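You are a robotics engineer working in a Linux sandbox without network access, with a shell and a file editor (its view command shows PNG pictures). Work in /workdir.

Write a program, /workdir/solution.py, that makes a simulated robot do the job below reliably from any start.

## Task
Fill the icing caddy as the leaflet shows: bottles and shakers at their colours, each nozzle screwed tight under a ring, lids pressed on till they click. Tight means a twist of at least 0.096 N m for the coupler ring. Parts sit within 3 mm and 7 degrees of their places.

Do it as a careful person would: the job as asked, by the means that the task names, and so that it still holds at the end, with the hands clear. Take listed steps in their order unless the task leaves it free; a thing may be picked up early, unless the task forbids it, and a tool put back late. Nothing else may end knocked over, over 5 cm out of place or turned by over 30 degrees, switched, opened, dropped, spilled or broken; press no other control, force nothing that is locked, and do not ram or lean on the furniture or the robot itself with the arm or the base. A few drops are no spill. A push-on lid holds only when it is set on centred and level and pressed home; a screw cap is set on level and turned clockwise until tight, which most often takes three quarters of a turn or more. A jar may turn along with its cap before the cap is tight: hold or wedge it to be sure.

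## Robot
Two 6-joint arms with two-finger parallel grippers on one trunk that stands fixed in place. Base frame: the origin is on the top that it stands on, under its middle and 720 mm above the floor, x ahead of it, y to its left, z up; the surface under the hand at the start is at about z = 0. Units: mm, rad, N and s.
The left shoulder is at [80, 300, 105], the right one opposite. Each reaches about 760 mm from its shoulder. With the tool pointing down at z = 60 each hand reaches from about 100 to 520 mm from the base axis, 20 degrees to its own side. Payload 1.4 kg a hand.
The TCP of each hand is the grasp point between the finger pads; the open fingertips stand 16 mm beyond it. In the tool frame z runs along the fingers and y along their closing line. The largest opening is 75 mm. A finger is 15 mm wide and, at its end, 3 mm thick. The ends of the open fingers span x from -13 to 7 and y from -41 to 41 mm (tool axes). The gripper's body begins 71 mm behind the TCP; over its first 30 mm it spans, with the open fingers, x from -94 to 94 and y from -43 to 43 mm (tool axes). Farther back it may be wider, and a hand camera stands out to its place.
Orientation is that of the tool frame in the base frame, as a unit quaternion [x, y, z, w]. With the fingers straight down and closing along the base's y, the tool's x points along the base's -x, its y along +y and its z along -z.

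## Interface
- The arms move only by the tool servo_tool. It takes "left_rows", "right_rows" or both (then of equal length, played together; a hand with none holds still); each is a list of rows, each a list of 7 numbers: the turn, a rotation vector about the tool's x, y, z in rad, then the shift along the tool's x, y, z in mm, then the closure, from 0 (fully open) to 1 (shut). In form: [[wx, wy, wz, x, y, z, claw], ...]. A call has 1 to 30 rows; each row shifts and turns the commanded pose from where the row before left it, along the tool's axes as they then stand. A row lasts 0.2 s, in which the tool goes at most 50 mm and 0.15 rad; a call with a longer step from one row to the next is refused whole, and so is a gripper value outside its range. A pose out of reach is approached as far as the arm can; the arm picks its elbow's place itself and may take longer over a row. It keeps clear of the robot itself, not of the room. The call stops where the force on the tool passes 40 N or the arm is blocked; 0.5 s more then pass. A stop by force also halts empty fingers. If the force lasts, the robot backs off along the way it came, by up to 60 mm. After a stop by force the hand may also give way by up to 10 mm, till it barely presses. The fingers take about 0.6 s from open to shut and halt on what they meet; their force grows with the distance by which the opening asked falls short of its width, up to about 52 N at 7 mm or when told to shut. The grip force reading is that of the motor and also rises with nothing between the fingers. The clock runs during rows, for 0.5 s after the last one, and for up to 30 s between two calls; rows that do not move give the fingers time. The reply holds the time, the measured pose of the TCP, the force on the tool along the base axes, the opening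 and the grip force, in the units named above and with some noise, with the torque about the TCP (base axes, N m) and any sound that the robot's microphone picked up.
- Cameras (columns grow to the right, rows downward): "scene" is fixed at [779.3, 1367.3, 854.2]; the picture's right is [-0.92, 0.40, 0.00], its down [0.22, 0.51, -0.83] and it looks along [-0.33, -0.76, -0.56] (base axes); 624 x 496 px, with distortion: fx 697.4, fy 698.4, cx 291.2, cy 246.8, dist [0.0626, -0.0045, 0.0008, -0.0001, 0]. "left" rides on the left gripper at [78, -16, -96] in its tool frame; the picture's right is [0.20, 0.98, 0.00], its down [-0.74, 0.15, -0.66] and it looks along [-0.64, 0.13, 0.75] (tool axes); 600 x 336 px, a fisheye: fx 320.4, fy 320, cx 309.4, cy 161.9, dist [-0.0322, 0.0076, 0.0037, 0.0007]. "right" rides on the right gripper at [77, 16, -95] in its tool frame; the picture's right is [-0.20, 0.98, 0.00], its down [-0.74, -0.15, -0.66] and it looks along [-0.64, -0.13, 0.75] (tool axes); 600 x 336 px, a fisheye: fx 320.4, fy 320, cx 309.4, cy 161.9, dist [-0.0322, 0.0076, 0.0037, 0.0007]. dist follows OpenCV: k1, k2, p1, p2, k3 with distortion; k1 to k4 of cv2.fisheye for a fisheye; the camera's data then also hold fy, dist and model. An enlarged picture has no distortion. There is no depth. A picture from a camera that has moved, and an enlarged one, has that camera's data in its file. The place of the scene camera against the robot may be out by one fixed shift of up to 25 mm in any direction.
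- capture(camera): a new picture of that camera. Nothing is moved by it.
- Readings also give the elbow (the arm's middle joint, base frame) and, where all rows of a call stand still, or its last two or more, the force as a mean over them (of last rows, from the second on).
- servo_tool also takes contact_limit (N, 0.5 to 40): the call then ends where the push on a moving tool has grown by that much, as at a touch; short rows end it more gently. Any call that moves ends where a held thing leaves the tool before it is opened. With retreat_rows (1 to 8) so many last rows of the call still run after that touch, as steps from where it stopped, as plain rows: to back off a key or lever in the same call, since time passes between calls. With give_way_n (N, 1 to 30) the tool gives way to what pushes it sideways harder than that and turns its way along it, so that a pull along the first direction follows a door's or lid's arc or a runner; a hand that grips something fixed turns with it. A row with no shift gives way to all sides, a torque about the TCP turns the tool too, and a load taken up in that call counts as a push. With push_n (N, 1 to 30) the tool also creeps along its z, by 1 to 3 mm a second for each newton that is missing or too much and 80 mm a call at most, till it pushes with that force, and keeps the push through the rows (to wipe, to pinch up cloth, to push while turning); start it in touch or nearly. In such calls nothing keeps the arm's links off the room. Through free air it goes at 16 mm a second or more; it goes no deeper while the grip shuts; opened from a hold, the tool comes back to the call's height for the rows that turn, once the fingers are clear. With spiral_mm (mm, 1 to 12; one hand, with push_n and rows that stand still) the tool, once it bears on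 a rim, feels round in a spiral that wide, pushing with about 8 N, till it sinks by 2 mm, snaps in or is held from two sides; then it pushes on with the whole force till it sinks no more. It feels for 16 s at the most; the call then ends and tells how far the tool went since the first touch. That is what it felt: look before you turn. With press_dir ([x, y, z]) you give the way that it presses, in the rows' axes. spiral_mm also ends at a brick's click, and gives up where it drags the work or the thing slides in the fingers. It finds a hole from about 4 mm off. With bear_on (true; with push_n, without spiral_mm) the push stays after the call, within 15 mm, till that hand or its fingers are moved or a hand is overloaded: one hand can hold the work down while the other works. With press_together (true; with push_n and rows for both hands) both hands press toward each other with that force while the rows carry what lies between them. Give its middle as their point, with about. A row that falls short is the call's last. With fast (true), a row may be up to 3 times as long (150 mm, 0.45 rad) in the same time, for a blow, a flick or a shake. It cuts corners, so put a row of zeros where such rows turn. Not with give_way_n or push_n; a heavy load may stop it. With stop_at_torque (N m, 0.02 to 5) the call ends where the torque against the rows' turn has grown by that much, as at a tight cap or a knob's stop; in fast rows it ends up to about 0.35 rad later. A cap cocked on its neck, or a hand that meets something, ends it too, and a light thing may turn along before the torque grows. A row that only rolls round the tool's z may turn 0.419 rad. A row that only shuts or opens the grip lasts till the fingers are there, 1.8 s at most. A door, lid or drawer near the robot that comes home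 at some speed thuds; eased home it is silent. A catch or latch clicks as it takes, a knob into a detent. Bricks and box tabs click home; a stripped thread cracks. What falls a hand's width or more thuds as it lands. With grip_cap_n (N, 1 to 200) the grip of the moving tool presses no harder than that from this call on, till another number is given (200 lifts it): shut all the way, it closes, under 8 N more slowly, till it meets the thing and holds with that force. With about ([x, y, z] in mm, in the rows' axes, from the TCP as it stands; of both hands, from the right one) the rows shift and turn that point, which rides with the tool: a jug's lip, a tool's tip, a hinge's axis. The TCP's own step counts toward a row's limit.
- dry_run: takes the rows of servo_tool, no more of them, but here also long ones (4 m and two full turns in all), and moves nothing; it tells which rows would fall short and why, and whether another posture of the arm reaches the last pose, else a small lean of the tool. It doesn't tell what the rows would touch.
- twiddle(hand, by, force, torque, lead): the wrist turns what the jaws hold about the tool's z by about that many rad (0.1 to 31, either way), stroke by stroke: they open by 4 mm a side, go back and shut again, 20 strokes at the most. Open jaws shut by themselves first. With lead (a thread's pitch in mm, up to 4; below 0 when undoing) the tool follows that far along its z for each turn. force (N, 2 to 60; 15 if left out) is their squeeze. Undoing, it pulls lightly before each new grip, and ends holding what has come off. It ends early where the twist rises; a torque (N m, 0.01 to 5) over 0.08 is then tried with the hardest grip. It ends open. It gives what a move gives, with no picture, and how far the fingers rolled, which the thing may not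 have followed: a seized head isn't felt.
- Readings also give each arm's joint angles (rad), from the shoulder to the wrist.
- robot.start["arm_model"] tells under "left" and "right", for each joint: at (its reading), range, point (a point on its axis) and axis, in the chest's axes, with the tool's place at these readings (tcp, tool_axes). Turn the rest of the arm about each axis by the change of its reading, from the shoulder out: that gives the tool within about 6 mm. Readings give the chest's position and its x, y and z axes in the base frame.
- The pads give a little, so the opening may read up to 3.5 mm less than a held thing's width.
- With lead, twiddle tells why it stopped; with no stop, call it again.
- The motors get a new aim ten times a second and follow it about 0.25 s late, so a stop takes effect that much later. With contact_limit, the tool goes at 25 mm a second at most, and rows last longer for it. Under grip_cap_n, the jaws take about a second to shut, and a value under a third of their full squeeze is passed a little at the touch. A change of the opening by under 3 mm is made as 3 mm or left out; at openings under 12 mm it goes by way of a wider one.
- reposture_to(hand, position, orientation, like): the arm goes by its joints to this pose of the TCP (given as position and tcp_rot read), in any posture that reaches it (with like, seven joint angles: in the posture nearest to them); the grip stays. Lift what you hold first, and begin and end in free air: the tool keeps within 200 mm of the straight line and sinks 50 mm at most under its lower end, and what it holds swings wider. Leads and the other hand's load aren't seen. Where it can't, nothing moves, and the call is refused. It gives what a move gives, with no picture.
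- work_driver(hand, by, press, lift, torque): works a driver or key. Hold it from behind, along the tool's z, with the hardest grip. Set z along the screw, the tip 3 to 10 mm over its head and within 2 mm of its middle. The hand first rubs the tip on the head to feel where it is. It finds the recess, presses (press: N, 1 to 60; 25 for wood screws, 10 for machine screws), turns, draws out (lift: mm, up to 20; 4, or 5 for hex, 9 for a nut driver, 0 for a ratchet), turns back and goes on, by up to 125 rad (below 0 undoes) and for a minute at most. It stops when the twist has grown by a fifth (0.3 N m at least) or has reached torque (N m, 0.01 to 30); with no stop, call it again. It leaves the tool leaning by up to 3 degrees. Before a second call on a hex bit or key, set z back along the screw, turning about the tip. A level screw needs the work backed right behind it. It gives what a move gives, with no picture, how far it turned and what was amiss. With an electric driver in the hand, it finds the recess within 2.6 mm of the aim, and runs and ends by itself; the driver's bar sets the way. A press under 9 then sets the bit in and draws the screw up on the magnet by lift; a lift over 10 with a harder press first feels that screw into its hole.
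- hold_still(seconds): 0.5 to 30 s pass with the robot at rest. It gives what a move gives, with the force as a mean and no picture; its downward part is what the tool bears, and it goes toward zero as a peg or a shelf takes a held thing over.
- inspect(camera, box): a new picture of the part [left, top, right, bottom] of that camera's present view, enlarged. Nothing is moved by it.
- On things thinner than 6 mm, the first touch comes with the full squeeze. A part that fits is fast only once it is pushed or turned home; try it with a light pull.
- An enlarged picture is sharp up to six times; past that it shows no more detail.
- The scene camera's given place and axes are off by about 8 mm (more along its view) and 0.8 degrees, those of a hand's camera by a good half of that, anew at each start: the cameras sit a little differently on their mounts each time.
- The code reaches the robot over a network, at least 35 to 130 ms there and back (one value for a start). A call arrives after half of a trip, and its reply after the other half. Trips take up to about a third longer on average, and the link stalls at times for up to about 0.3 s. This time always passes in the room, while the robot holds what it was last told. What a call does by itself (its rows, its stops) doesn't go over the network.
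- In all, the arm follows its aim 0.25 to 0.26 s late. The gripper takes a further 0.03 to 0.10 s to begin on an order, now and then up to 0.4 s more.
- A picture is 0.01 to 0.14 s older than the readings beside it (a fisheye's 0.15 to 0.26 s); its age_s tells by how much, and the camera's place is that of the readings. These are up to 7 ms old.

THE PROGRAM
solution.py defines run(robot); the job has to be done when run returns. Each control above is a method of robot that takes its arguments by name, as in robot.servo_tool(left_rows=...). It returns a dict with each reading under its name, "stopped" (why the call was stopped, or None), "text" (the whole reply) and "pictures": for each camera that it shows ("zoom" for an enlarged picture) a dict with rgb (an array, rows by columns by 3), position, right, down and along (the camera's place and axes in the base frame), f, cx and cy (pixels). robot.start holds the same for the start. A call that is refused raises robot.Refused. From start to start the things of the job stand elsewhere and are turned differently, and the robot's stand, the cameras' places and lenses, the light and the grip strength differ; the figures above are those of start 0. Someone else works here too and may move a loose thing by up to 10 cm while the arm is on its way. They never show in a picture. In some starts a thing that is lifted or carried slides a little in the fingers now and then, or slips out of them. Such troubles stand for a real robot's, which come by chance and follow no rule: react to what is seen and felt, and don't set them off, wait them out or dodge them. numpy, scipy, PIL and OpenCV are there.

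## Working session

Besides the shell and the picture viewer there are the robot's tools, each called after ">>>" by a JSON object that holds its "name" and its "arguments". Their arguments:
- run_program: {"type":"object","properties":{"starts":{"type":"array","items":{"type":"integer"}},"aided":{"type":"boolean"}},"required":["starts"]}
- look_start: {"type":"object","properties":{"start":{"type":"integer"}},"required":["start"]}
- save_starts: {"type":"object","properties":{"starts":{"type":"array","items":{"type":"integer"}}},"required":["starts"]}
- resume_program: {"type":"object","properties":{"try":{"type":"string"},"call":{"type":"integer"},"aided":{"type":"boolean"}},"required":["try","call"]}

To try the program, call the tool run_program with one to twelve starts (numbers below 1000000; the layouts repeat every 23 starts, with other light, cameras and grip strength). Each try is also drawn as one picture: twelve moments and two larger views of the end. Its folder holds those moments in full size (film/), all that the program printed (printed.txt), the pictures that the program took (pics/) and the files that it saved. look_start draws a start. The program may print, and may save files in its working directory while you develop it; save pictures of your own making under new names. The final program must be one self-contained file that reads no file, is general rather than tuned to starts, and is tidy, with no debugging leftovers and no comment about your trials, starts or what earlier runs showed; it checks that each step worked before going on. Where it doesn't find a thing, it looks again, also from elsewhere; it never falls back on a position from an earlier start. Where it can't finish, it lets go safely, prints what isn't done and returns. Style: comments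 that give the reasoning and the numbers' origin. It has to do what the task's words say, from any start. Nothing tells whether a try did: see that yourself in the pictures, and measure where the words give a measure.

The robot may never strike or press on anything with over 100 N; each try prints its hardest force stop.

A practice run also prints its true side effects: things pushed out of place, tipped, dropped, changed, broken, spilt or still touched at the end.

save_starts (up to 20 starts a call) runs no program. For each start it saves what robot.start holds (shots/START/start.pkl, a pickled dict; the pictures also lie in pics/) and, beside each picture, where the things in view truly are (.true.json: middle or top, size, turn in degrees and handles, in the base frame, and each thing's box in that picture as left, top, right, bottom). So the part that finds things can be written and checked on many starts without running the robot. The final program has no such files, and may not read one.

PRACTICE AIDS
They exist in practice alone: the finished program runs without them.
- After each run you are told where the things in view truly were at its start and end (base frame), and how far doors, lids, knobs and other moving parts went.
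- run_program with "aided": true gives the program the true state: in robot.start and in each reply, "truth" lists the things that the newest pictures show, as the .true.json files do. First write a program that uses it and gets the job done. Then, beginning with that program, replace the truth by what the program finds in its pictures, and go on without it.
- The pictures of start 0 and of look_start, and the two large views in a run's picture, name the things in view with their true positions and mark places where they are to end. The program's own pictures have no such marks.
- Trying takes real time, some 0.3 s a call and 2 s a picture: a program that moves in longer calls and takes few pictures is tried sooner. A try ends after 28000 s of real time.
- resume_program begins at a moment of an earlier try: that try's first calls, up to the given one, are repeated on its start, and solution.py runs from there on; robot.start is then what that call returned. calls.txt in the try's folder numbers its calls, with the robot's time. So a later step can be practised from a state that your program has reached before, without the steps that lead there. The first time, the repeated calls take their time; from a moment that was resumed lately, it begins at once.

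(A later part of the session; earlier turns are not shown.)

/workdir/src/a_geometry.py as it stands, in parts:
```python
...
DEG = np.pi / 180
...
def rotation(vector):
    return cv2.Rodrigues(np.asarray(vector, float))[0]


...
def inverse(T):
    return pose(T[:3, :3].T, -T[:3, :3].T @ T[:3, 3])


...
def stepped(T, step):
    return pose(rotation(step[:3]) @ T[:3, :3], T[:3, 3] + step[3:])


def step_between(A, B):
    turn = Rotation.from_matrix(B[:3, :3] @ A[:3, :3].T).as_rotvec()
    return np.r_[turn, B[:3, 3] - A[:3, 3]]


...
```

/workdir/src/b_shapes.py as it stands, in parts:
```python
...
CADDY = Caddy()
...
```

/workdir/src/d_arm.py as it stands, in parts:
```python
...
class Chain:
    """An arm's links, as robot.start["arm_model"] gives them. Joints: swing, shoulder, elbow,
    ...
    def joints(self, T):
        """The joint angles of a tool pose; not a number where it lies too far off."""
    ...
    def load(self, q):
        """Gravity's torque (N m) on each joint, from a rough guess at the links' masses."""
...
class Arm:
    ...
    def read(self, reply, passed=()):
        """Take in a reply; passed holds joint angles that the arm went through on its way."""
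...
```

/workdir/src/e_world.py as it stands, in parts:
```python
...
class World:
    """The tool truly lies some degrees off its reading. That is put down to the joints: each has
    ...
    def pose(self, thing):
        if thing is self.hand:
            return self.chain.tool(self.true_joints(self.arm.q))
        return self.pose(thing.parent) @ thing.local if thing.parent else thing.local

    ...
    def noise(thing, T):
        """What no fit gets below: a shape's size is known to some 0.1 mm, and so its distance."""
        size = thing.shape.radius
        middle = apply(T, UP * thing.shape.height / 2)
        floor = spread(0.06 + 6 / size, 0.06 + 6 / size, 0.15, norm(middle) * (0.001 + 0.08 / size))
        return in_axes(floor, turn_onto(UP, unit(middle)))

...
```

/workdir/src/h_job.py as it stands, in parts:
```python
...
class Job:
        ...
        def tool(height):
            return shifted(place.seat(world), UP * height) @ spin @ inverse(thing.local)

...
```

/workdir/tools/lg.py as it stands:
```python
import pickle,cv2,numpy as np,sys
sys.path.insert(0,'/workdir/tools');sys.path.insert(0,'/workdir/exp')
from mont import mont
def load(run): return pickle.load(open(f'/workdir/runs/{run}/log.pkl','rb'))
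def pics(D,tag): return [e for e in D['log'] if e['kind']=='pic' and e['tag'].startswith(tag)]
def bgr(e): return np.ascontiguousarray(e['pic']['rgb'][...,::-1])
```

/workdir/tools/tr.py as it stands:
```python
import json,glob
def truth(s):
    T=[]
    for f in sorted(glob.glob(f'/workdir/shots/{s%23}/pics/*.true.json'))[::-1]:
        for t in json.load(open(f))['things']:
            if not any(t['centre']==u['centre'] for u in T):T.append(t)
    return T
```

```bash
cd /workdir && cat src/h_job.py exp/devlog.py exp/e6.py tools/replay.py tools/dev.py tools/build.py
```

```text
# ---------------------------------------------------------------------------------------------
# The job
# ---------------------------------------------------------------------------------------------
class Place:
    """Where a part is to end: at a point of the caddy, or of the part in the place under it.

    entry is how far above its seat the part first meets a rim, clear how far above it the part
    passes over everything there, and pitch the most that the tool may lean.
    """

    def __init__(self, name, kind, under, at, entry, clear, pitch, label=None):
        self.name, self.kind, self.under, self.at = name, kind, under, np.array(at, float)
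        self.entry, self.clear, self.pitch, self.label = entry, clear, pitch * DEG, label
        self.part, self.done = None, False

    def support(self, world):
        return self.under.part if self.under else world.caddy

    def seat(self, world):
        return world.pose(self.support(world)) @ pose(p=self.at)


def leaflet():
    """The places in the order of the leaflet's steps."""
    depth = CADDY.height - CADDY.floor
    bottles = [Place(f"{colour} bottle", BOTTLES, None, at - UP * depth, depth, depth, 15, i)
               for i, (colour, at) in enumerate(zip(("pink", "blue", "green", "orange"), CADDY.squares))]
    shakers = [Place(f"{colour} shaker", SHAKERS, None, at - UP * depth, depth, depth, 15, i)
               for i, (colour, at) in enumerate(zip(("red", "purple", "brown"), CADDY.rounds), 4)]
    nozzles = [Place(f"nozzle of the {b.name}", NOZZLES, b, UP * 77.5, 8.5, 8.5, 15) for b in bottles]
    rings = [Place(f"ring of the {b.name}", RINGS, b, UP * 68.2, 9.3, 41.3, 1) for b in bottles]
    lids = [Place(f"lid of the {s.name}", LIDS, s, UP * 43.8, 8.2, 8.2, 8) for s in shakers]
    return [bottles, nozzles, rings, shakers, lids]


class Job:
    SQUEEZE = 25  # N

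    def __init__(self, robot):
        scene = robot.start["pictures"]["scene"]
        eye, along = np.array(scene["position"]), np.array(scene["along"])
        self.middle = eye - along * eye[2] / along[2]  # the scene camera is aimed at the work
        self.robot, self.arm = robot, Arm(robot, "left" if self.middle[1] > 0 else "right")
        self.world = World(self.arm, robot.start)
        self.room = Room(self.world, robot.start)
        self.pilot = Pilot(self.world, self.room)
        self.eyes, self.planner = Eyes(robot, self.pilot), Planner(self.pilot)
        self.steps = leaflet()

    def begin(self):
        arm, base = self.arm, self.arm.chain.base * [1, 1, 0]
        arm.follow(([[arm.q[0], -0.15, 1.5, 1.4, 0, 0]], 1))  # straight up and back from the start
        self.eyes.look_at_fingers()
        self.eyes.find_caddy([base + 340 * heading(b * DEG) for b in (-25, 0, -55, 30, 60, -85)])
        self.room.unknown = 110
        self.eyes.search(KINDS)
        self.room.unknown = 0

    def choose(self, places):
        """The easiest next move toward filling one of these places."""
        kind = places[0].kind
        parts = self.world.loose(kind)
        if places[0].label is None:
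            pairs = [(part, places[0]) for part in parts]
        else:
            apart = [[norm(part.colour - self.eyes.labels[place.label]) for place in places] for part in parts]
            pairs = [(parts[i], places[j]) for i, j in zip(*linear_sum_assignment(np.square(apart)))]
        plans = [(*self.planner.plan(part, place, False), part, place) for part, place in pairs]
        if min(plan[0] for plan in plans) > 2 * Planner.HALT:
            plans += [(*self.planner.plan(part, place, True), part, place) for part, place in pairs]
        cost, *plan = min(plans, key=lambda plan: plan[0])
        log("plan", cost, plan)
        if np.isinf(cost):
            raise Trouble(f"no {kind.name} can be reached")
        return plan

    def pick(self, thing, band, tool):
        world, pilot, arm = self.world, self.pilot, self.arm
        T = world.pose(thing)
        grasp = inverse(T) @ tool
        top = apply(T, thing.shape.skin)[:, 2].max()
        rise = max(top + 16 - apply(tool, UP * Gripper.TIP)[2], 30)
        pilot.travel(pilot.reach(shifted(tool, UP * rise)), band.width + 2 * Planner.ROOM)
        world.loosen(thing, spread(0, 2, 2, 0))
        if self.eyes.look(thing) != [True]:
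            world.things.remove(thing)
            raise Trouble(f"a {thing.kind.name} is no longer where it was")

        def wanted():
            now = world.pose(thing)
            if thing.kind is not BOTTLES:  # a round part's spin means nothing
                now = pose(turn_onto(T[:3, 2], now[:3, 2]) @ T[:3, :3], now[:3, 3])
            return now @ grasp

        pilot.straight(shifted(wanted(), UP * (rise - 12)), 0.3)
        pilot.straight(wanted(), 0.2)
        for _ in range(3):
            miss = step_between(wanted(), world.pose(world.hand))
            log("pickmiss", miss)
            if norm(miss[3:5]) < 1.8 and abs(miss[5]) < 1.3:
                break
            pilot.settle(wanted(), 5)
        arm.grip(1.0, grip_cap_n=self.SQUEEZE)
        log("grip", arm.reply)
        if not -5 < arm.opening - band.width < 5:
            self.let_go(band, rise)
            world.things.remove(thing)
            raise Trouble(f"the fingers missed a {thing.kind.name}")
        # The pads centre the part between them and turn it square to them.
        held = world.relative(thing, world.hand)[0]
        pad = apply(inverse(held), UP * (Gripper.TIP - 5))[2] * UP
        R = turn_onto(held[:3, 2], unit(held[:3, 2] * [1, 0, 1])) @ held[:3, :3]
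        if len(band.tools[0]) == 4:
            R = R @ about(2, wrap(bearing(R[1]), np.pi / 2))
        world.put(thing, pose(R, apply(held, pad) * [1, 0, 1] - R @ pad),
                  np.diag(np.square([0.6 * DEG, 2 * DEG, 1 * DEG, 1.2, 0.3, 1.0])), world.hand)
        world.held = thing
        pilot.straight(shifted(world.pose(world.hand), UP * 20), 0.25)
        self.check_hold(thing)

    def check_hold(self, thing, *others, also=()):
        """See how the part sits in the fingers; it may have slid along the pads or pivoted."""
        world = self.world
        for slid in (0.3, 4):
            world.loosen(thing, np.diag(np.square([0, slid * 2 * DEG, 0, slid, 0, slid])))
            seen = self.eyes.look(thing, *others, also=also)
            if seen[0]:
                return seen
        raise Trouble(f"the {thing.kind.name} is not to be seen in the fingers")

    def let_go(self, band, rise):
        """Ease the push, open, and rise straight up."""
        arm, world = self.arm, self.world
        arm.send([arm.q + arm.offset])
        world.held = None
        arm.grip(1 - min(band.width + 2 * Planner.ROOM, Arm.OPEN) / Arm.OPEN)
        self.pilot.straight(shifted(world.pose(world.hand), UP * rise), 0.3)

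    def rise_over(self, thing):
        """How far the hand has to rise for its fingertips to be clear of a part."""
        world = self.world
        top = apply(world.pose(thing), thing.shape.skin)[:, 2].max()
        return max(top + 14 - apply(world.pose(world.hand), UP * Gripper.TIP)[2], 25)

    def set_down(self, thing, band, T):
        """Set the held part down on the mat."""
        world, pilot = self.world, self.pilot
        T = self.planner.delivery(thing, T, band, 0)
        if T is None:
            raise Trouble(f"the {thing.kind.name} cannot be set down as it is held")
        pilot.travel(pilot.reach(shifted(T, UP * 22) @ inverse(thing.local)))
        self.check_hold(thing)
        pilot.straight(shifted(T, UP * 6) @ inverse(thing.local), 0.2)
        pilot.straight(shifted(T, UP * -2.5) @ inverse(thing.local), 0.1, learn=False)
        T, rise = world.pose(thing), self.rise_over(thing)
        log("down", T)
        if lean(T) < 0.7:
            T = pose(turn_onto(T[:3, 2], UP) @ T[:3, :3], T[:3, 3])
        world.put(thing, *world.resting(thing.kind, T, 4))
        self.let_go(band, rise)
        if self.eyes.look(thing) != [True]:
            world.things.remove(thing)

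    def insert(self, thing, band, place):
        """Bring the held part over its place, and lower it in."""
        world, pilot = self.world, self.pilot
        support = place.support(world)
        T = self.planner.delivery(thing, place.seat(world), band, place.entry + 3)
        if T is None:
            raise Trouble(f"the {place.name} cannot be put in as it is held")
        spin = inverse(place.seat(world)) @ T

        def tool(height):
            return shifted(place.seat(world), UP * height) @ spin @ inverse(thing.local)

        def miss():
            return step_between(place.seat(world) @ spin, world.pose(thing))

        def look():
            world.loosen(support, spread(0, 0.1, 0.2, 0) if support.kind is None else spread(0.2, 0.2, 0.2, 0))
            ring = circle(45 if support.kind is None else 25, place.seat(world)[:3, 3] + UP * place.entry, 8)[0]
            if not self.check_hold(thing, support, also=[ring])[1]:
                raise Trouble(f"the place of the {place.name} is not to be seen")

        pilot.travel(pilot.reach(tool(place.clear + 16)))
        look()
        if place.clear > place.entry:
            pilot.straight(tool(place.clear + 3), 0.2)
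            pilot.straight(tool(place.entry + 14), 0.15)
        for _ in range(4):
            for _ in range(4):
                pilot.settle(tool(place.entry + 5), 5)
                look()
                log("hover", miss())
                if norm(miss()[3:5]) < 0.9:
                    break
            pilot.straight(tool(-4), 0.08, learn=False)
            log("pushed", miss(), self.arm.reply)
            if miss()[5] < place.entry - 4:
                look()
                log("seated", miss())
                return spin
            pilot.straight(tool(place.entry + 8), 0.2, learn=False)
            look()
        raise Trouble(f"the {place.name} does not go in")

    def fill(self, places):
        world = self.world
        band, tool, halt, thing, place = self.choose(places)
        self.pick(thing, band, tool)
        if halt is not None:
            return self.set_down(thing, band, halt)
        spin = self.insert(thing, band, place)
        if place.kind is RINGS:
            self.screw(thing, place)
        if place.kind is LIDS:
            self.press(thing, place)
        rise = self.rise_over(thing) + place.clear - place.entry
        world.put(thing, pose(p=place.at) @ spin, spread(1.5, 2, 0.8, 2.5), place.support(world))
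        self.let_go(band, rise)
        seen = self.eyes.look(place.support(world), thing, also=[circle(45, place.seat(world)[:3, 3], 8)[0]])
        log("placed", seen, step_between(pose(p=place.at) @ spin, thing.local))
        place.part, place.done = thing, True
import pickle,time,os,sys,traceback,re
np.set_printoptions(precision=1,suppress=True,linewidth=200)
OUT=open('log.txt','w');J=[None];NCALL=[0];NF=[0]
def say(*a):print(NCALL[0],*a,file=OUT,flush=True)
def nm(t):return t.kind.name if t.kind else type(t.shape).__name__
def dg(m):return 'rot %s xyz %s'%(m[:3]/DEG,m[3:])
def snap(name,view,fit):
    o=np.ascontiguousarray(view.rgb[...,::-1]).clip(0,255).astype(np.uint8)
    for T,col in((fit.guess,(255,128,0)),(fit.pose,(255,0,255))):
        for p in view.pixel(fit.outline(T)[0]):cv2.circle(o,(int(p[0]*8),int(p[1]*8)),7,col,-1,cv2.LINE_AA,3)
    os.makedirs('fits',exist_ok=True);NF[0]+=1;cv2.imwrite('fits/%03d_%s_%d.jpg'%(NCALL[0],name,NF[0]),o)
def short(r):
    s=J[0].arm.side;extra=[l for l in r['text'].split('\n') if not re.match(r'(left|right|chest|time)[_ :]',l)]
    return 't %s F %s M %s open %s gf %s %s %s'%(r.get('time'),r[s+'_wrist_force'],r[s+'_moment'],r[s+'_opening'],r[s+'_grip_force'],r['stopped'] or '',' | '.join(extra))
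def log(tag,*a):
    W=J[0].world
    if tag=='fit':
        t,f,v=a;say('  fit',nm(t),'%.2f %.2f'%(f.score,f.shown),dg(step_between(f.guess,f.pose)))
        if f.shown>.05 and (W.held or f.score<.45):snap(nm(t),v,f)
    elif tag=='guess':
        k,f,v,c=a;say('    guess',k.name,int(lean(W.pose(W.camera)@f.pose)/DEG),'%.2f %.2f'%(f.score,f.shown),None if c is None else (c*100).round())
    elif tag=='found':
        t,f,v=a;say('found',nm(t),apply(t.local,UP*t.shape.height/2),int(lean(t.local)/DEG),'%.2f'%f.score,(t.colour*100).round());snap('found',v,f)
    elif tag=='move':say('  move',((J[0].arm.q-a[1])*1000).round(),short(a[0]))
    elif tag=='plan':
        band,tool,halt,thing,place=a[1];say('PLAN',place.name,'%.1f'%a[0],'at',thing.local[:3,3],'lean',int(lean(thing.local)/DEG),'w',band.width,'q',W.chain.joints(tool).round(2).tolist(),'tilt',180-int(lean(tool)/DEG),'halt',None if halt is None else (halt[:3,3],int(lean(halt)/DEG)))
    elif tag in('pickmiss','hover','seated'):say(tag,dg(a[0]))
    elif tag=='pushed':say(tag,dg(a[0]))
    elif tag=='placed':say(tag,a[0],dg(a[1]))
    elif tag in('grip','reply'):say(tag,short(a[0]))
    elif tag=='down':say(tag,a[0][:3,3],int(lean(a[0])/DEG))
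    else:say(tag,*[round(float(x),2) if isinstance(x,(float,np.floating)) else x for x in a])
class Rec:
    def __init__(s,r):s.r=r;s.start=r.start;s.Refused=r.Refused;s.f=open('replies.pkl','wb');pickle.dump(r.start,s.f)
    def __getattr__(s,name):
        def call(**kw):
            rep=getattr(s.r,name)(**kw);NCALL[0]+=1
            lite=dict(rep,pictures={k:{a:b for a,b in p.items() if a!='rgb'} for k,p in rep.get('pictures',{}).items()})
            pickle.dump((name,kw,lite),s.f);s.f.flush();return rep
        return call
def screw(self,thing,place):
    r=self.robot.twiddle(hand=self.arm.side,by=8,force=15,torque=0.14,lead=2);log('reply',r);self.arm.read(r);self.arm.command=self.arm.tool;self.world.held=None
def press(self,thing,place):
    self.pilot.straight(shifted(self.world.pose(self.world.hand),-UP*15),.08,learn=False)
Job.screw=screw;Job.press=press
def run(robot):
    robot=Rec(robot);j=J[0]=Job(robot);j.begin();say('cpu',time.process_time())
    print({k.name:len(j.world.all(k)) for k in KINDS})
    for places in j.steps:
        n=0
        while sum(p.done for p in places)<2 and n<5:
            n+=1
            todo=[p for p in places if not p.done and (not p.under or p.under.done)]
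            j.fill(todo)
"""python3 tools/replay.py RUN [own]: replay recorded replies through solution.py (or the run's own copy); leaves J[0] for inspection"""
import sys,os,pickle,cv2,numpy as np,types,tempfile
class End(BaseException):pass
class Fake:
    class Refused(Exception):pass
    def __init__(s,run,stop=10**9):
        s.d=f'/workdir/runs/{run}';s.f=open(s.d+'/replies.pkl','rb');s.start=pickle.load(s.f);s.n=0;s.stop=stop
    def __getattr__(s,name):
        def call(**kw):
            if s.n>=s.stop:raise End('stop')
            try:nm,k,rep=pickle.load(s.f)
            except EOFError:raise End('end of record at %d'%s.n)
            s.n+=1
            if nm!=name:raise End('diverged at %d'%s.n)
            for c,p in rep['pictures'].items():p['rgb']=cv2.imread(f'{s.d}/pics/{s.n:03d}_{c}.png')[...,::-1].copy()
            return rep
        return call
def replay(run,stop=10**9,own=True):
    G={'__name__':'x'};src=f'/workdir/runs/{run}/solution.py' if own else '/workdir/solution.py'
    os.makedirs('/tmp/rp',exist_ok=True);os.chdir('/tmp/rp');exec(compile(open(src).read(),src,'exec'),G)
    try:G['run'](Fake(run,stop))
    except End as e:print(e)
    os.chdir('/workdir');return G
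import sys,glob,time,pickle,types
sys.path.insert(0,'/workdir/tools')
from lg import *
from tr import truth
for f in sorted(glob.glob('/workdir/src/*.py')):exec(compile(open(f).read(),f,'exec'))
np.set_printoptions(precision=2,suppress=True,linewidth=200)
def paint(v):return np.ascontiguousarray(v.rgb[...,::-1]).clip(0,255).astype(np.uint8)
def dots(o,u,col=(255,0,255),r=8):
    for p in u:
        if abs(p).max()<5000: cv2.circle(o,(int(p[0]*8),int(p[1]*8)),r,col,-1,cv2.LINE_AA,3)
    return o
SH={'icing bottle':BOTTLE,'icing nozzle':NOZZLE,'coupler ring':RING,'sprinkle shaker':SHAKER,'shaker lid':LID}
import sys,glob
parts=sorted(glob.glob('/workdir/src/*.py'))+sys.argv[1:]
open('/workdir/solution.py','w').write('\n\n'.join(open(p).read().rstrip('\n')+'\n' for p in parts))
```

```bash
cd /workdir && cat exp/e7.py exp/k1.py exp/k2.py; cat runs/013_start7/log.txt | cut -c1-200 | tail -30; ls runs/013_start7 runs/014_start7
```

```text
def run(robot):
    j=J[0]=Job(robot);arm=j.arm;W=j.world;base=arm.chain.base*[1,1,0];L=[];rng=np.random.default_rng(1)
    arm.follow(([[arm.q[0], -0.15, 1.5, 1.4, 0, 0]], 1));j.eyes.look_at_fingers();mount=W.camera.local.copy()
    j.eyes.find_caddy([base + 340 * heading(b * DEG) for b in (-25, 0, -55, 30, 60, -85)]);j.room.unknown=100
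    c=W.caddy.local[:3,3].copy()
    while len(L)<64:
        if len(L)<28:
            j.pilot.lookout(c+np.r_[rng.normal(size=2)*50,0],rng.uniform(230,400),rng.uniform(.1,6.3))
        else:
            j.room.unknown=45
            near=len(L)%3 and len(L)>28
            if near:T=stepped(W.pose(W.hand),rng.normal(size=6)*[.01,.01,.02,4,4,3])
            else:T=pose(rotation(rng.normal(size=3)*[.3,.3,0])@about(2,bearing(c-base)+rng.uniform(-1.6,1.6))@about(1,np.pi-.1),c+rng.normal(size=3)*[45,35,10]+UP*105)
            q=arm.chain.joints(T);cc=apply(inverse(T@W.camera.local),c)
            if arm.chain.leeway(q)<.08 or np.minimum(*j.room.gaps(q[None],j.pilot.balls(75)))[0]<15 or not j.eyes.lens.holds(j.eyes.lens.pixel(cc),30):continue
            if near:j.pilot.move(([W.read_joints(q)],.2))
            else:j.pilot.travel(q,75)
        v=View(j.eyes.picture(apply(W.caddy.local,CADDY.border[0]),5))
        g=W.relative(W.caddy,W.camera)[0];R=W.pose(W.camera)[:3,:3].T
        f=Fit(v,CADDY,g,in_axes(spread(1.2,1.2,7,4),R),W.cover([W.caddy]),4)
        if f.score>.3:f=Fit(v,CADDY,f.pose,in_axes(spread(.5,.5,2,2),R),W.cover([W.caddy]),2)
        L.append(dict(q=arm.q,play=arm.play,T=f.pose,score=f.score,shown=f.shown,H=getattr(f,'information',None),cmd=arm.chain.joints(arm.command)))
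    pickle.dump(dict(L=L,side=arm.side,mount=mount,caddy=W.caddy.local),open('cal.pkl','wb'));print(np.round([l['score'] for l in L],1))
exec(open('tools/dev.py').read())
from scipy.optimize import least_squares
ims=[]
for s in (7,8,4):
    D=pickle.load(open(f'runs/014_start{s}/cal.pkl','rb'));L=D['L'];ch=Chain(D['side']);Q=np.array([l['q'] for l in L]);PL=np.array([l['play'] for l in L]);G=np.array([ch.load(q) for q in Q])
    th=types.SimpleNamespace(shape=CADDY)
    Wh=[np.linalg.cholesky(np.linalg.inv(np.linalg.inv(l['H'])+World.noise(th,l['T']))).T for l in L]
    def terms(i,mode):
        t=[np.ones(6),G[i],-PL[i]]
        if mode>0:t.append(np.tanh(G[i]/np.array([1,.1,.1,.03,.03,.01])))
        if mode>1:t+=[np.sin(Q[i]),np.cos(Q[i])]
        return np.array(t)
    for mode in (0,1,2):
        TT=np.array([terms(i,mode) for i in range(len(L))]);n=TT.shape[1];sl=np.array([.1,.1,.1,.15,.15,.25])*DEG
        def parts(x):
            C=stepped(D['caddy'],np.r_[0,0,x[0]/300,x[1],x[2],0]);M=stepped(D['mount'],np.r_[x[3:6]/300,x[6:9]]);E=(TT*x[9:].reshape(n,6)*DEG).sum(1);return C,M,E
        def res(x):
            C,M,E=parts(x);qt=np.array([ch.joints(C@inverse(l['T'])@inverse(M)) for l in L]);r=(qt-Q-E)
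            return np.r_[np.einsum('nij,nj->ni',WW,r).ravel(),x[3:6]/2,x[6:9]/.7,x[9:]/2.5]
        WW=[]
        for l,q,w in zip(L,Q,Wh):
            Jq=np.array([step_between(inverse(ch.tool(q)@D['mount'])@D['caddy'],inverse(ch.tool(q+1e-5*e)@D['mount'])@D['caddy'])/1e-5 for e in np.eye(6)]).T
            Cq=np.linalg.inv(Jq.T@w.T@w@Jq)+np.diag(sl**2);WW.append(np.linalg.cholesky(np.linalg.inv(Cq)).T)
        WW=np.array(WW);o=least_squares(res,np.zeros(9+6*n),method='lm');C,M,E=parts(o.x)
        qt=np.array([ch.joints(C@inverse(l['T'])@inverse(M)) for l in L]);r=(qt-Q-E)/DEG
        print(s,mode,'chi',(o.fun**2).mean().round(2),'rms hi',r[:28].std(0),'lo',r[28:].std(0),'caddy',C[:2,3].round(),round(bearing(C[:3,0])/DEG,1));print('   ',o.x[9:].reshape(n,6).round(2).tolist())
        if mode==0:
            row=[]
            for j in range(6):
                im=np.full((200,300,3),255,np.uint8);g=G[:,j] if j else PL[:,0];e=(qt-Q)[:,j]/DEG;e-=np.median(e);cv2.line(im,(150,0),(150,200),(200,200,200))
                for a,b,p in zip(g,e,PL[:,j]):cv2.circle(im,(int(150+140*a/np.abs(g).max()),int(100-b*70)),3,(int(127-127*p),0,int(127+127*p)),-1)
                ims.append(im)
cv2.imwrite('v/a.png',mont(ims,6,1))
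exec(open('tools/dev.py').read())
from scipy.optimize import least_squares
for s in (7,8,4):
    D=pickle.load(open(f'runs/014_start{s}/cal.pkl','rb'));L=D['L'];ch=Chain(D['side']);Q=np.array([l['q'] for l in L]);PL=np.array([l['play'] for l in L]);G=np.array([ch.load(q) for q in Q])
    th=types.SimpleNamespace(shape=CADDY);sl=np.array([.1,.1,.1,.15,.15,.25])*DEG*.7
    WW=[]
    for l,q in zip(L,Q):
        w=np.linalg.cholesky(np.linalg.inv(np.linalg.inv(l['H'])+World.noise(th,l['T']))).T
        Jq=np.array([step_between(inverse(ch.tool(q)@D['mount'])@D['caddy'],inverse(ch.tool(q+1e-5*e)@D['mount'])@D['caddy'])/1e-5 for e in np.eye(6)]).T
        Cq=np.linalg.inv(Jq.T@w.T@w@Jq)+np.diag(sl**2);WW.append(np.linalg.cholesky(np.linalg.inv(Cq)).T)
    WW=np.array(WW);TS=np.array([l['T'] for l in L])
    for mode in ('','z','s','zs','l','b','q','zsq','m','f'):
        def res(x):
            y=x[27:]
            C=stepped(D['caddy'],np.r_[0,0,x[0]/300,x[1],x[2],y[0]*3*('z' in mode)]);M=stepped(D['mount'],np.r_[x[3:6]/300,x[6:9]*(6 if 'm' in mode else 1)])
            E=(x[9:15]+G*x[15:21]*.5-PL*x[21:27]+('q' in mode)*(Q-[0,.5,1.3,1.3,0,0])*y[9:15])*DEG
            c=Chain(D['side'])
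            if 'l' in mode:c.UPPER+=y[2]*2;c.FORE+=y[3]*2;c.WRIST+=y[4]*2
            if 'b' in mode:C=stepped(C,np.r_[y[5:7]*DEG*.5,0,0,0,0])
            T=TS.copy();T[:,:3,3]*=1+y[1]*.01*('s' in mode)
            if 'f' in mode:T[:,2,3]*=1+y[7]*.01
            r=c.joints(C@np.linalg.inv(T)@inverse(M))-Q-E
            return np.r_[np.einsum('nij,nj->ni',WW,r).ravel(),x[3:6]/2,x[6:9]/.7,x[9:27]/2.5,y]
        o=least_squares(res,np.zeros(42),method='lm');print(s,mode.ljust(4),int((o.fun**2).sum()),o.x[27:][np.abs(o.x[27:])>1e-3].round(2),'off',o.x[9:15].round(1),'flex',(o.x[15:21]/2).round(2),'M',o.x[3:9].round(1))
82     guess shaker 0 0.12 1.00 [69. 58. 43.]
83     guess bottle 0 0.07 1.00 [43. 74. 52.]
83     guess nozzle 104 0.19 1.00 [42. 73. 54.]
83     guess bottle 0 0.06 0.93 [43. 74. 52.]
83     guess shaker 89 0.14 1.00 [43. 74. 51.]
83     guess nozzle 104 0.12 1.00 [40. 74. 54.]
83     guess shaker 90 0.08 1.00 [41. 74. 54.]
83     guess shaker 0 0.07 1.00 [42. 74. 52.]
84     guess nozzle 104 0.27 0.23 None
84     guess shaker 88 0.11 0.60 [45. 73. 51.]
84     guess bottle 0 0.20 0.20 None
84     guess nozzle 104 0.28 0.23 None
84     guess bottle 0 0.13 0.27 None
84     guess shaker 90 0.15 0.48 [41. 74. 53.]
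84     guess shaker 0 0.12 0.59 [43. 75. 51.]
84 cpu 23.754664824
84 PLAN pink bottle 0.6 at [ 313.6 -144.5    5.9] lean 0 w 40 q [0.59, 0.18, 1.88, 0.99, -0.06, -0.51] tilt 7 halt None
84 route 15 24.86
85   move [ -2.  -2.   2.  -7. -15.  32.] t 75.7 F [-0.5, 0.0, 1.4] M [0.0, 0.05, -0.01] open 51.8 gf 0.0  
86   fit bottle 0.69 1.00 rot [1.  1.8 0.5] xyz [ 1.1 -4.9 -2. ]
87   move [ 2. -3. -4.  1.  7. 12.] t 77.2 F [0.3, 0.2, 0.5] M [-0.01, 0.04, -0.02] open 51.8 gf 0.0  
88   move [ 2.  1.  1. -1. -3.  2.] t 79.4 F [0.1, 0.6, 0.5] M [-0.03, 0.0, 0.0] open 51.8 gf 0.1  
88 pickmiss rot [-0.1  0.1  0. ] xyz [-0.6  0.2 -0.8]
89 grip t 80.8 F [-0.5, -0.3, 4.0] M [-0.02, 0.07, -0.02] open 39.8 gf 25.3  
90   move [ 1. 13. -1.  5.  1.  0.] t 82.2 F [-0.2, -0.8, -0.9] M [-0.01, -0.05, 0.04] open 39.8 gf 25.6  
91   fit bottle 0.56 0.90 rot [0.4 0.3 1. ] xyz [1.2 0.2 1. ]
91 route 12 15.26
92   move [ 3. -2. 10. -5.  4.  1.] t 86.2 F [0.3, -0.2, -0.7] M [0.03, -0.03, -0.01] open 39.8 gf 25.2  
93   fit bottle 0.59 0.90 rot [ 0.2 -0.1  0.1] xyz [-0.1 -0.2  0.3]
93   fit Caddy 0.15 0.25 rot [ 0.4 -0.2  0.2] xyz [-1.4 -1.5  0.1]
runs/013_start7:
calls.txt
film
film.png
fits
log.txt
pics
printed.txt
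replies.pkl
solution.py

runs/014_start7:
cal.pkl
calls.txt
film
film.png
log.txt
pics
printed.txt
solution.py
```

View /workdir/start0/pics/000_scene.png

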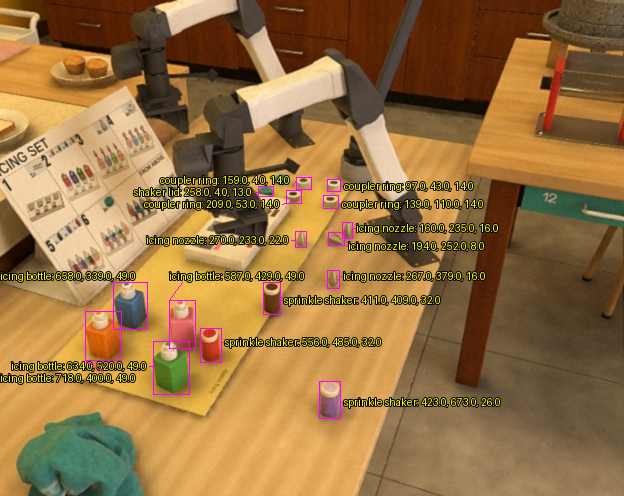

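```bash
cd /workdir && export OPENBLAS_NUM_THREADS=1 && time timeout 500 python3 exp/k2.py
```

```text
7      564 [] off [ 0.   1.3 -1.8 -2.1  0.2  0.4] flex [ 0.   -0.06  0.26  0.4   0.54 -0.51] M [ 1.1 -1.7  0.7  1.8  0.1 -2.2]
7 z    564 [0.19] off [-0.   1.2 -1.9 -2.   0.2  0.4] flex [ 0.   -0.06  0.26  0.38  0.49 -0.52] M [ 1.  -1.7  0.6  1.8  0.1 -2.4]
7 s    473 [-1.49] off [-0.   0.4  1.  -2.8  0.3  0.4] flex [ 0.   -0.04 -0.02  0.57  0.78 -0.52] M [ 0.9 -1.7  0.9  0.1 -0.2 -1.9]
7 zs   472 [ 0.37 -1.5 ] off [ 0.   0.4  0.8 -2.7  0.3  0.4] flex [ 0.   -0.04 -0.01  0.54  0.68 -0.54] M [ 0.9 -1.6  0.9  0.1 -0.2 -2.1]
7 l    470 [2.34 1.24 0.86] off [-0.   0.7 -0.1 -2.6  0.3  0.4] flex [ 0.   -0.06  0.11  0.41  0.72 -0.59] M [ 1.  -1.6  0.7  1.9  0.1 -1.4]
7 b    408 [-0.72  1.87] off [-0.   1.  -2.7 -1.7  0.9  0.3] flex [0.   0.01 0.39 0.39 0.62 0.19] M [ 1.2 -1.3  0.1  1.9  0.3 -2.6]
7 q    478 [-0.22  1.65  0.8   0.37 -0.54  0.04] off [-0.   3.  -2.2 -2.   0.2  0.4] flex [ 0.   -0.23  0.22  0.4  -0.68 -0.69] M [ 0.9 -1.6  0.6  1.7  0.1 -1.9]
7 zsq  455 [ 0.32 -1.52 -0.37  1.54 -0.02  0.01 -0.57  0.06] off [-0.   2.5 -0.7 -2.6  0.2  0.4] flex [ 0.   -0.26  0.24  0.38 -0.76 -0.67] M [ 0.8 -1.8  0.8 -0.  -0.2 -2. ]
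7 m    543 [] off [ 0.   1.3 -1.4 -2.3  0.3  0.5] flex [ 0.   -0.06  0.2   0.33  0.24 -0.55] M [ 1.  -1.8  0.1  0.3 -0.  -0.5]
7 f    554 [-0.64] off [ 0.   1.3 -1.  -2.2  0.3  0.3] flex [ 0.   -0.08  0.14  0.44  0.48 -0.57] M [ 0.9 -1.7  0.8  0.9 -0.1 -1.7]
8      621 [] off [-0.   0.2 -1.5  1.3 -1.6  0.5] flex [ 0.    0.03  0.27  0.97  1.04 -0.33] M [ 0.5 -0.8 -0.6  1.1  0.  -0.2]
8 z    619 [-0.31] off [ 0.   0.2 -1.3  1.2 -1.6  0.5] flex [ 0.    0.02  0.26  1.01  1.11 -0.3 ] M [ 0.5 -0.9 -0.6  1.1  0.   0. ]
8 s    566 [-0.99] off [ 0.  -0.2 -0.5  1.  -1.6  0.5] flex [ 0.    0.04  0.21  1.03  1.07 -0.3 ] M [ 0.5 -0.8 -0.5  0.1  0.2  0.7]
8 zs   566 [ 0.03 -0.99] off [-0.  -0.2 -0.5  1.  -1.6  0.5] flex [ 0.    0.04  0.21  1.03  1.06 -0.3 ] M [ 0.5 -0.8 -0.5  0.1  0.2  0.7]
8 l    575 [1.18 1.17 0.27] off [ 0.  -0.2 -0.6  1.1 -1.6  0.5] flex [ 0.    0.04  0.21  0.97  0.96 -0.34] M [ 0.5 -0.7 -0.5  1.3 -0.   0.8]
8 b    617 [-0.03  0.38] off [ 0.   0.3 -1.5  1.5 -1.5  0.5] flex [ 0.    0.03  0.26  0.97  1.31 -0.34] M [ 0.5 -0.8 -0.6  1.1  0.  -0.2]
8 q    578 [ 0.22  0.52  0.52 -0.01 -0.58 -0.01] off [ 0.   0.5 -1.6  1.6 -1.6  0.4] flex [ 0.    0.01  0.22  0.88 -0.63 -0.21] M [ 0.4 -0.9 -0.4  1.2 -0.   0.8]
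8 zsq  554 [ 0.86 -1.34  0.09  0.43 -0.25 -0.57 -0.6   0.02] off [-0.   0.1 -0.6  1.4 -1.6  0.5] flex [ 0.   -0.03  0.21  0.71 -0.75 -0.21] M [ 0.4 -1.  -0.6 -0.3  0.2  0.9]
8 m    618 [] off [-0.   0.2 -1.4  1.3 -1.6  0.4] flex [ 0.    0.03  0.27  0.97  1.03 -0.32] M [ 0.5 -0.9  0.   0.2  0.  -0. ]
8 f    611 [-0.64] off [-0.   0.2 -1.1  1.3 -1.6  0.5] flex [ 0.    0.02  0.22  0.98  1.   -0.35] M [ 0.6 -0.8 -0.6  0.2  0.2  0.6]
4      622 [] off [-0.   0.2 -2.4 -2.8  0.2  0.8] flex [ 0.    0.01  0.41  0.29  0.46 -0.23] M [-0.6  1.1 -0.3  0.2  0.1 -1.2]
4 z    615 [-0.66] off [-0.   0.3 -2.2 -3.1  0.3  0.9] flex [ 0.    0.01  0.42  0.32  0.63 -0.18] M [-0.7  1.1 -0.3  0.3  0.1 -0.7]
4 s    582 [-0.88] off [ 0.  -0.2 -1.2 -3.1  0.2  0.9] flex [ 0.    0.02  0.28  0.41  0.52 -0.18] M [-0.6  1.2 -0.2 -0.7  0.2 -0.5]
4 zs   580 [-0.36 -0.84] off [ 0.  -0.1 -1.1 -3.3  0.2  0.9] flex [ 0.    0.02  0.3   0.43  0.61 -0.15] M [-0.6  1.2 -0.2 -0.7  0.2 -0.3]
4 l    582 [ 0.74  1.5  -0.16] off [ 0.  -0.3 -0.9 -3.   0.2  0.9] flex [ 0.    0.03  0.22  0.39  0.37 -0.26] M [-0.5  1.3 -0.3  0.3  0.1 -0.3]
4 b    616 [-0.27  0.19] off [ 0.   0.2 -2.2 -2.8  0.4  0.8] flex [ 0.    0.01  0.35  0.31  0.55 -0.17] M [-0.5  1.1 -0.4  0.2  0.1 -1.3]
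4 q    591 [ 0.16  0.06  0.4  -0.18 -0.42 -0.01] off [-0.   0.  -2.  -2.6  0.2  0.8] flex [ 0.    0.04  0.25  0.2  -0.73 -0.1 ] M [-0.7  1.1 -0.3  0.3  0.1 -0.3]
4 zsq  572 [ 0.4  -1.21  0.03  0.1  -0.26 -0.51 -0.46  0.02] off [ 0.  -0.2 -1.1 -3.   0.2  0.9] flex [ 0.   -0.01  0.29  0.14 -0.83 -0.06] M [-0.7  1.  -0.2 -1.1  0.2 -0.3]
4 m    619 [] off [ 0.   0.1 -2.3 -2.9  0.2  0.8] flex [ 0.    0.01  0.4   0.27  0.39 -0.25] M [-0.6  1.1  0.1  0.   0.  -0.2]
4 f    608 [-0.79] off [-0.   0.1 -1.8 -2.9  0.2  0.9] flex [ 0.    0.    0.33  0.3   0.42 -0.28] M [-0.5  1.2 -0.4 -0.9  0.3 -0.3]
real	0m2.396s
user	0m2.187s
sys	0m0.068s
```

```bash
cd /workdir && cat shots/7/pics/000_scene.true.json | head -60; ls runs/013_start7/fits | tail; python3 -c "
import pickle
s=pickle.load(open('shots/7/start.pkl','rb'))
print(s['chest position'],s['chest axes']);print(s['text'][:1500])"
```

```text
{"time_s": 0.0, "things": [{"name": "sprinkle shaker", "centre": [205.0, -30.0, 32.0], "size": [32.0, 32.0, 52.0], "yaw": -90.0, "tilt": 0, "foot_top_z": [6.0, 58.0], "box": [194, 184, 209, 205]}, {"name": "icing bottle", "centre": [309.0, -145.0, 49.0], "size": [40.0, 40.0, 86.0], "yaw": -118.0, "tilt": 0, "foot_top_z": [6.0, 92.0], "box": [259, 178, 278, 215]}, {"name": "icing nozzle", "centre": [135.0, -316.0, 16.0], "size": [24.0, 22.0, 32.0], "yaw": -64.0, "tilt": 0, "foot_top_z": [0.0, 32.0], "box": [252, 268, 264, 285]}, {"name": "icing bottle", "centre": [399.0, -129.0, 49.0], "size": [40.0, 40.0, 86.0], "yaw": 28.0, "tilt": 0, "foot_top_z": [6.0, 92.0], "box": [281, 160, 301, 197]}, {"name": "icing nozzle", "centre": [61.0, -470.0, 16.0], "size": [24.0, 22.0, 32.0], "yaw": 156.0, "tilt": 0, "foot_top_z": [0.0, 32.0], "box": [274, 326, 287, 344]}, {"name": "icing bottle", "centre":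 [264.0, -69.0, 49.0], "size": [40.0, 40.0, 86.0], "yaw": 49.0, "tilt": 0, "foot_top_z": [6.0, 92.0], "box": [222, 170, 235, 207]}, {"name": "icing nozzle", "centre": [152.0, -528.0, 22.0], "size": [24.0, 22.0, 32.0], "yaw": 54.0, "tilt": 0, "foot_top_z": [6.0, 38.0], "box": [330, 316, 343, 334]}, {"name": "icing bottle", "centre": [375.0, -60.0, 49.0], "size": [40.0, 40.0, 86.0], "yaw": -90.0, "tilt": 0, "foot_top_z": [6.0, 92.0], "box": [269, 163, 276, 184]}, {"name": "icing nozzle", "centre": [108.0, -622.0, 16.0], "size": [24.0, 22.0, 32.0], "yaw": 180.0, "tilt": 0, "foot_top_z": [0.0, 32.0], "box": [350, 359, 362, 377]}, {"name": "sprinkle shaker", "centre": [168.0, -83.0, 32.0], "size": [32.0, 32.0, 52.0], "yaw": -142.0, "tilt": 0, "foot_top_z": [6.0, 58.0], "box": [195, 200, 210, 226]}, {"name": "sprinkle shaker", "centre": [201.0, -261.0, 32.0], "size": [32.0, 32.0, 52.0], "yaw": -109.0, "tilt": 0, "foot_top_z": [6.0, 58.0], "box": [257, 230, 273, 257]}, {"name": "coupler ring", "centre": [260.0, -665.0, 14.0], "size": [34.0, 34.0, 15.0], "yaw": -90.0, "tilt": 0, "foot_top_z": [6.0, 21.0], "box": [419, 329, 439, 348]}, {"name": "coupler ring", "centre": [260.0, -735.0, 14.0], "size": [34.0, 34.0, 15.0], "yaw": -90.0, "tilt": 0, "foot_top_z": [6.0, 21.0], "box": [449, 350, 470, 370]}, {"name": "coupler ring", "centre": [178.0, -594.0, 14.0], "size": [34.0, 34.0, 15.0], "yaw": -77.0, "tilt": 0, "foot_top_z": [6.0, 21.0], "box": [362, 330, 381, 349]}, {"name": "coupler ring", "centre": [210.0, -760.0, 14.0], "size": [34.0, 34.0, 15.0], "yaw": 1.0, "tilt": 0, "foot_top_z": [6.0, 21.0], "box": [443, 372, 465, 394]}, {"name": "shaker lid", "centre": [330.0, -665.0, 13.0], "size": [34.0, 34.0, 13.0], "yaw": -90.0, "tilt": 0, "foot_top_z": [6.0, 19.0], "box": [442, 313,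 462, 330]}]}053_found_23.jpg
054_found_24.jpg
068_nozzle_25.jpg
069_nozzle_26.jpg
070_found_27.jpg
071_found_28.jpg
081_found_29.jpg
091_bottle_30.jpg
093_Caddy_32.jpg
093_bottle_31.jpg
[-0.1, -0.1, 104.9] [[1.0, 0.0, 0.0], [0.0, 1.0, 0.0], [0.0, 0.0, 1.0]]
time: 0.0
left_position: [398.2, 293.3, 112.5]
left_tcp_rot: [-0.004, 1.0, -0.007, -0.004]
left_wrist_force: [-0.6, 0.4, -0.2]
left_moment: [-0.01, 0.04, 0.0]
left_opening: 75.0
left_grip_force: 0.1
left_joint angles: [0.01, 0.438, 0.0, 1.34, 1.372, 1.557, 0.017]
left_elbow: [192.0, 299.0, 344.2]
right_position: [398.4, -294.4, 121.3]
right_tcp_rot: [0.005, 1.0, 0.006, -0.009]
right_wrist_force: [-0.3, 0.2, 0.3]
right_moment: [0.02, 0.0, 0.01]
right_opening: 75.0
right_grip_force: 0.1
right_joint angles: [0.009, 0.452, 0.0, 1.286, 1.422, 1.559, 0.017]
right_elbow: [194.9, -299.2, 342.9]
chest position: [-0.1, -0.1, 104.9]
chest axes: [[1.0, 0.0, 0.0], [0.0, 1.0, 0.0], [0.0, 0.0, 1.0]]
```

```bash
cd /workdir && export OPENBLAS_NUM_THREADS=1 && cat > exp/k3.py <<'E'
exec(open('tools/dev.py').read())
from scipy.optimize import least_squares
for s in (7,8,4):
    D=pickle.load(open(f'runs/014_start{s}/cal.pkl','rb'));L=D['L'];ch=Chain(D['side']);Q=np.array([l['q'] for l in L]);PL=np.array([l['play'] for l in L]);G=np.array([ch.load(q) for q in Q])
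    th=types.SimpleNamespace(shape=CADDY);sl=np.array([.1,.1,.1,.15,.15,.25])*DEG*.7
    WW=[]
    for l,q in zip(L,Q):
        w=np.linalg.cholesky(np.linalg.inv(np.linalg.inv(l['H'])+World.noise(th,l['T']))).T
        Jq=np.array([step_between(inverse(ch.tool(q)@D['mount'])@D['caddy'],inverse(ch.tool(q+1e-5*e)@D['mount'])@D['caddy'])/1e-5 for e in np.eye(6)]).T
        Cq=np.linalg.inv(Jq.T@w.T@w@Jq)+np.diag(sl**2);WW.append(np.linalg.cholesky(np.linalg.inv(Cq)).T)
    WW=np.array(WW);TS=np.array([l['T'] for l in L]);TS[:,:3,3]*=64/65
    for mode in ('','b','bz','bs','bl','bq','bm','bf','bzsqlmf'):
        def res(x):
            y=x[27:]
            C=stepped(D['caddy'],np.r_[0,0,x[0]/300,x[1],x[2],y[0]*3*('z' in mode)]);M=stepped(D['mount'],np.r_[x[3:6]/300,x[6:9]*(6 if 'm' in mode else 1)])
            E=(x[9:15]+G*x[15:21]*.5-PL*x[21:27]+('q' in mode)*(Q-[0,.5,1.3,1.3,0,0])*y[9:15])*DEG
            c=Chain(D['side'])
            if 'l' in mode:c.UPPER+=y[2]*2;c.FORE+=y[3]*2;c.WRIST+=y[4]*2
            if 'b' in mode:
                B=pose(rotation(np.r_[y[5:7]*DEG*.5,0]),c.base*[1,1,0])@pose(p=-c.base*[1,1,0]);C=B@C
            T=TS.copy();T[:,:3,3]*=1+y[1]*.01*('s' in mode)
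            if 'f' in mode:T[:,2,3]*=1+y[7]*.01
            r=c.joints(C@np.linalg.inv(T)@inverse(M))-Q-E
            res.r=r
            return np.r_[np.einsum('nij,nj->ni',WW,r).ravel(),x[3:6]/2,x[6:9]/.7,x[9:27]/2.5,y]
        o=least_squares(res,np.zeros(42),method='lm');print(s,mode.ljust(4),int((o.fun**2).sum()),o.x[27:][np.abs(o.x[27:])>1e-3].round(2),'off',o.x[9:15].round(1),'flex',(o.x[15:21]/2).round(2),'play',o.x[21:27].round(2))
    print(res.r.std(0)/DEG)
E
timeout 500 python3 exp/k3.py
```

```text
7      471 [] off [ 0.   0.4  1.  -2.9  0.3  0.4] flex [ 0.   -0.04 -0.03  0.58  0.78 -0.52] play [ 0.19 -0.02 -0.03  0.2   0.13  0.32]
7 b    305 [0.09 2.78] off [-0.   0.8  1.  -3.   0.9  0.2] flex [0.   0.04 0.04 0.78 1.99 0.44] play [0.18 0.04 0.01 0.2  0.15 0.31]
7 bz   303 [0.29 0.08 2.76] off [-0.   0.7  0.8 -2.8  0.9  0.2] flex [0.   0.04 0.05 0.75 1.89 0.41] play [0.18 0.04 0.01 0.2  0.15 0.31]
7 bs   304 [0.07 0.09 2.78] off [-0.   0.8  0.8 -2.9  0.9  0.2] flex [0.   0.04 0.06 0.77 1.97 0.44] play [0.18 0.04 0.01 0.2  0.15 0.31]
7 bl   303 [ 0.13 -0.23  0.54  0.09  2.76] off [ 0.   0.8  0.6 -2.8  0.9  0.2] flex [0.   0.04 0.1  0.81 1.92 0.44] play [0.18 0.04 0.01 0.2  0.15 0.31]
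7 bq   295 [ 0.2   2.86 -0.21  0.94 -0.04 -0.14 -0.82  0.02] off [ 0.   2.1  0.1 -2.9  0.9  0.2] flex [ 0.   -0.1   0.18  0.62 -0.11  0.35] play [0.17 0.04 0.01 0.2  0.14 0.32]
7 bm   301 [0.01 2.68] off [-0.   0.7  1.2 -3.   0.9  0.3] flex [0.   0.04 0.02 0.73 1.74 0.37] play [0.18 0.04 0.02 0.2  0.15 0.31]
7 bf   305 [0.1  2.78 0.04] off [ 0.   0.8  0.9 -2.9  0.9  0.2] flex [0.   0.04 0.05 0.77 2.   0.44] play [0.18 0.04 0.01 0.2  0.15 0.31]
7 bzsqlmf 278 [ 1.47 -0.28  0.34 -0.04  0.91  0.12  2.78  0.23 -0.28  1.04 -0.25 -0.77 -0.65  0.04] off [-0.   2.  -0.5 -2.1  0.9  0.3] flex [ 0.   -0.11  0.22  0.18 -0.28  0.3 ] play [0.17 0.04 0.02 0.2  0.15 0.32]
[0.15 0.15 0.18 0.26 0.17 0.23]
8      580 [] off [-0.  -0.4  0.1  0.8 -1.6  0.5] flex [ 0.    0.04  0.17  1.06  1.08 -0.28] play [ 0.18  0.07 -0.01  0.24  0.25  0.39]
8 b    569 [0.18 1.03] off [-0.  -0.1  0.3  0.8 -1.5  0.5] flex [ 0.    0.05  0.16  1.15  2.04 -0.19] play [ 0.18  0.06 -0.02  0.24  0.24  0.39]
8 bz   569 [0.13 0.18 1.02] off [-0.  -0.1  0.2  0.9 -1.5  0.5] flex [ 0.    0.05  0.16  1.14  2.   -0.2 ] play [ 0.18  0.06 -0.02  0.24  0.24  0.39]
8 bs   552 [0.56 0.18 1.11] off [-0.   0.2 -0.3  1.  -1.5  0.5] flex [ 0.    0.05  0.19  1.13  2.1  -0.2 ] play [ 0.18  0.06 -0.03  0.24  0.23  0.39]
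8 bl   551 [-0.76 -0.67  0.03  0.2   1.14] off [ 0.   0.1 -0.3  1.  -1.5  0.5] flex [ 0.    0.05  0.2   1.2   2.14 -0.17] play [ 0.18  0.06 -0.03  0.24  0.23  0.39]
8 bq   539 [ 0.22  1.37  0.01  0.57 -0.42 -0.34 -0.91  0.02] off [ 0.   0.8  0.1  0.8 -1.5  0.6] flex [ 0.   -0.05  0.24  1.06 -0.25 -0.1 ] play [ 0.19  0.06 -0.03  0.24  0.23  0.39]
8 bm   562 [0.21 1.2 ] off [-0.   0.   0.   0.9 -1.5  0.4] flex [ 0.    0.05  0.18  1.19  2.33 -0.15] play [ 0.18  0.06 -0.02  0.24  0.24  0.39]
8 bf   561 [0.13 1.2  0.63] off [ 0.   0.  -0.1  0.9 -1.5  0.5] flex [ 0.    0.06  0.19  1.17  2.23 -0.16] play [ 0.18  0.06 -0.02  0.24  0.24  0.39]
8 bzsqlmf 524 [ 1.23 -0.28  0.44 -0.14  0.24  0.35  1.69 -0.24  0.03  0.63 -0.71 -1.03 -1.06  0.01] off [-0.   1.1 -0.4  1.5 -1.5  0.4] flex [ 0.   -0.09  0.25  0.69 -0.28  0.03] play [ 0.19  0.06 -0.03  0.24  0.23  0.39]
[0.15 0.2  0.23 0.29 0.22 0.3 ]
4      602 [] off [-0.  -0.5 -0.3 -3.4  0.2  0.9] flex [ 0.    0.03  0.19  0.5   0.56 -0.14] play [0.15 0.04 0.02 0.29 0.24 0.39]
4 b    586 [0.08 1.07] off [ 0.  -0.2  0.1 -3.4  0.3  0.9] flex [0.   0.04 0.13 0.63 1.48 0.13] play [0.14 0.05 0.02 0.28 0.23 0.39]
4 bz   586 [-0.19  0.08  1.08] off [-0.  -0.1  0.2 -3.5  0.3  0.9] flex [0.   0.04 0.13 0.64 1.54 0.15] play [0.14 0.05 0.02 0.28 0.23 0.39]
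4 bs   564 [0.68 0.05 1.13] off [-0.   0.1 -0.8 -3.1  0.3  0.9] flex [0.   0.03 0.22 0.55 1.49 0.1 ] play [0.15 0.04 0.02 0.29 0.22 0.39]
4 bl   564 [-1.12 -0.42 -0.45  0.09  1.11] off [ 0.  -0.  -0.3 -3.2  0.3  0.9] flex [0.   0.05 0.17 0.61 1.47 0.1 ] play [0.15 0.05 0.02 0.3  0.23 0.39]
4 bq   550 [ 0.15  1.44 -0.06  0.31 -0.48 -0.46 -0.84] off [-0.   0.5 -0.4 -3.4  0.3  0.9] flex [ 0.   -0.03  0.3   0.38 -0.61  0.24] play [0.15 0.04 0.02 0.29 0.22 0.38]
4 bm   582 [0.07 1.1 ] off [-0.  -0.2  0.1 -3.4  0.3  0.8] flex [0.   0.04 0.13 0.64 1.52 0.12] play [0.14 0.05 0.02 0.28 0.23 0.39]
4 bf   578 [0.04 1.24 0.63] off [ 0.  -0.1 -0.2 -3.3  0.3  0.9] flex [0.   0.05 0.18 0.65 1.65 0.2 ] play [0.15 0.04 0.02 0.28 0.23 0.39]
4 bzsqlmf 541 [ 0.36 -0.12 -0.09  0.31  0.17  0.2   1.41 -0.09 -0.1   0.46 -0.58 -0.72 -0.83  0.01] off [-0.   0.5 -0.3 -3.2  0.3  0.8] flex [ 0.   -0.05  0.28  0.29 -0.73  0.2 ] play [0.15 0.04 0.02 0.29 0.22 0.39]
[0.13 0.17 0.22 0.33 0.24 0.3 ]
```

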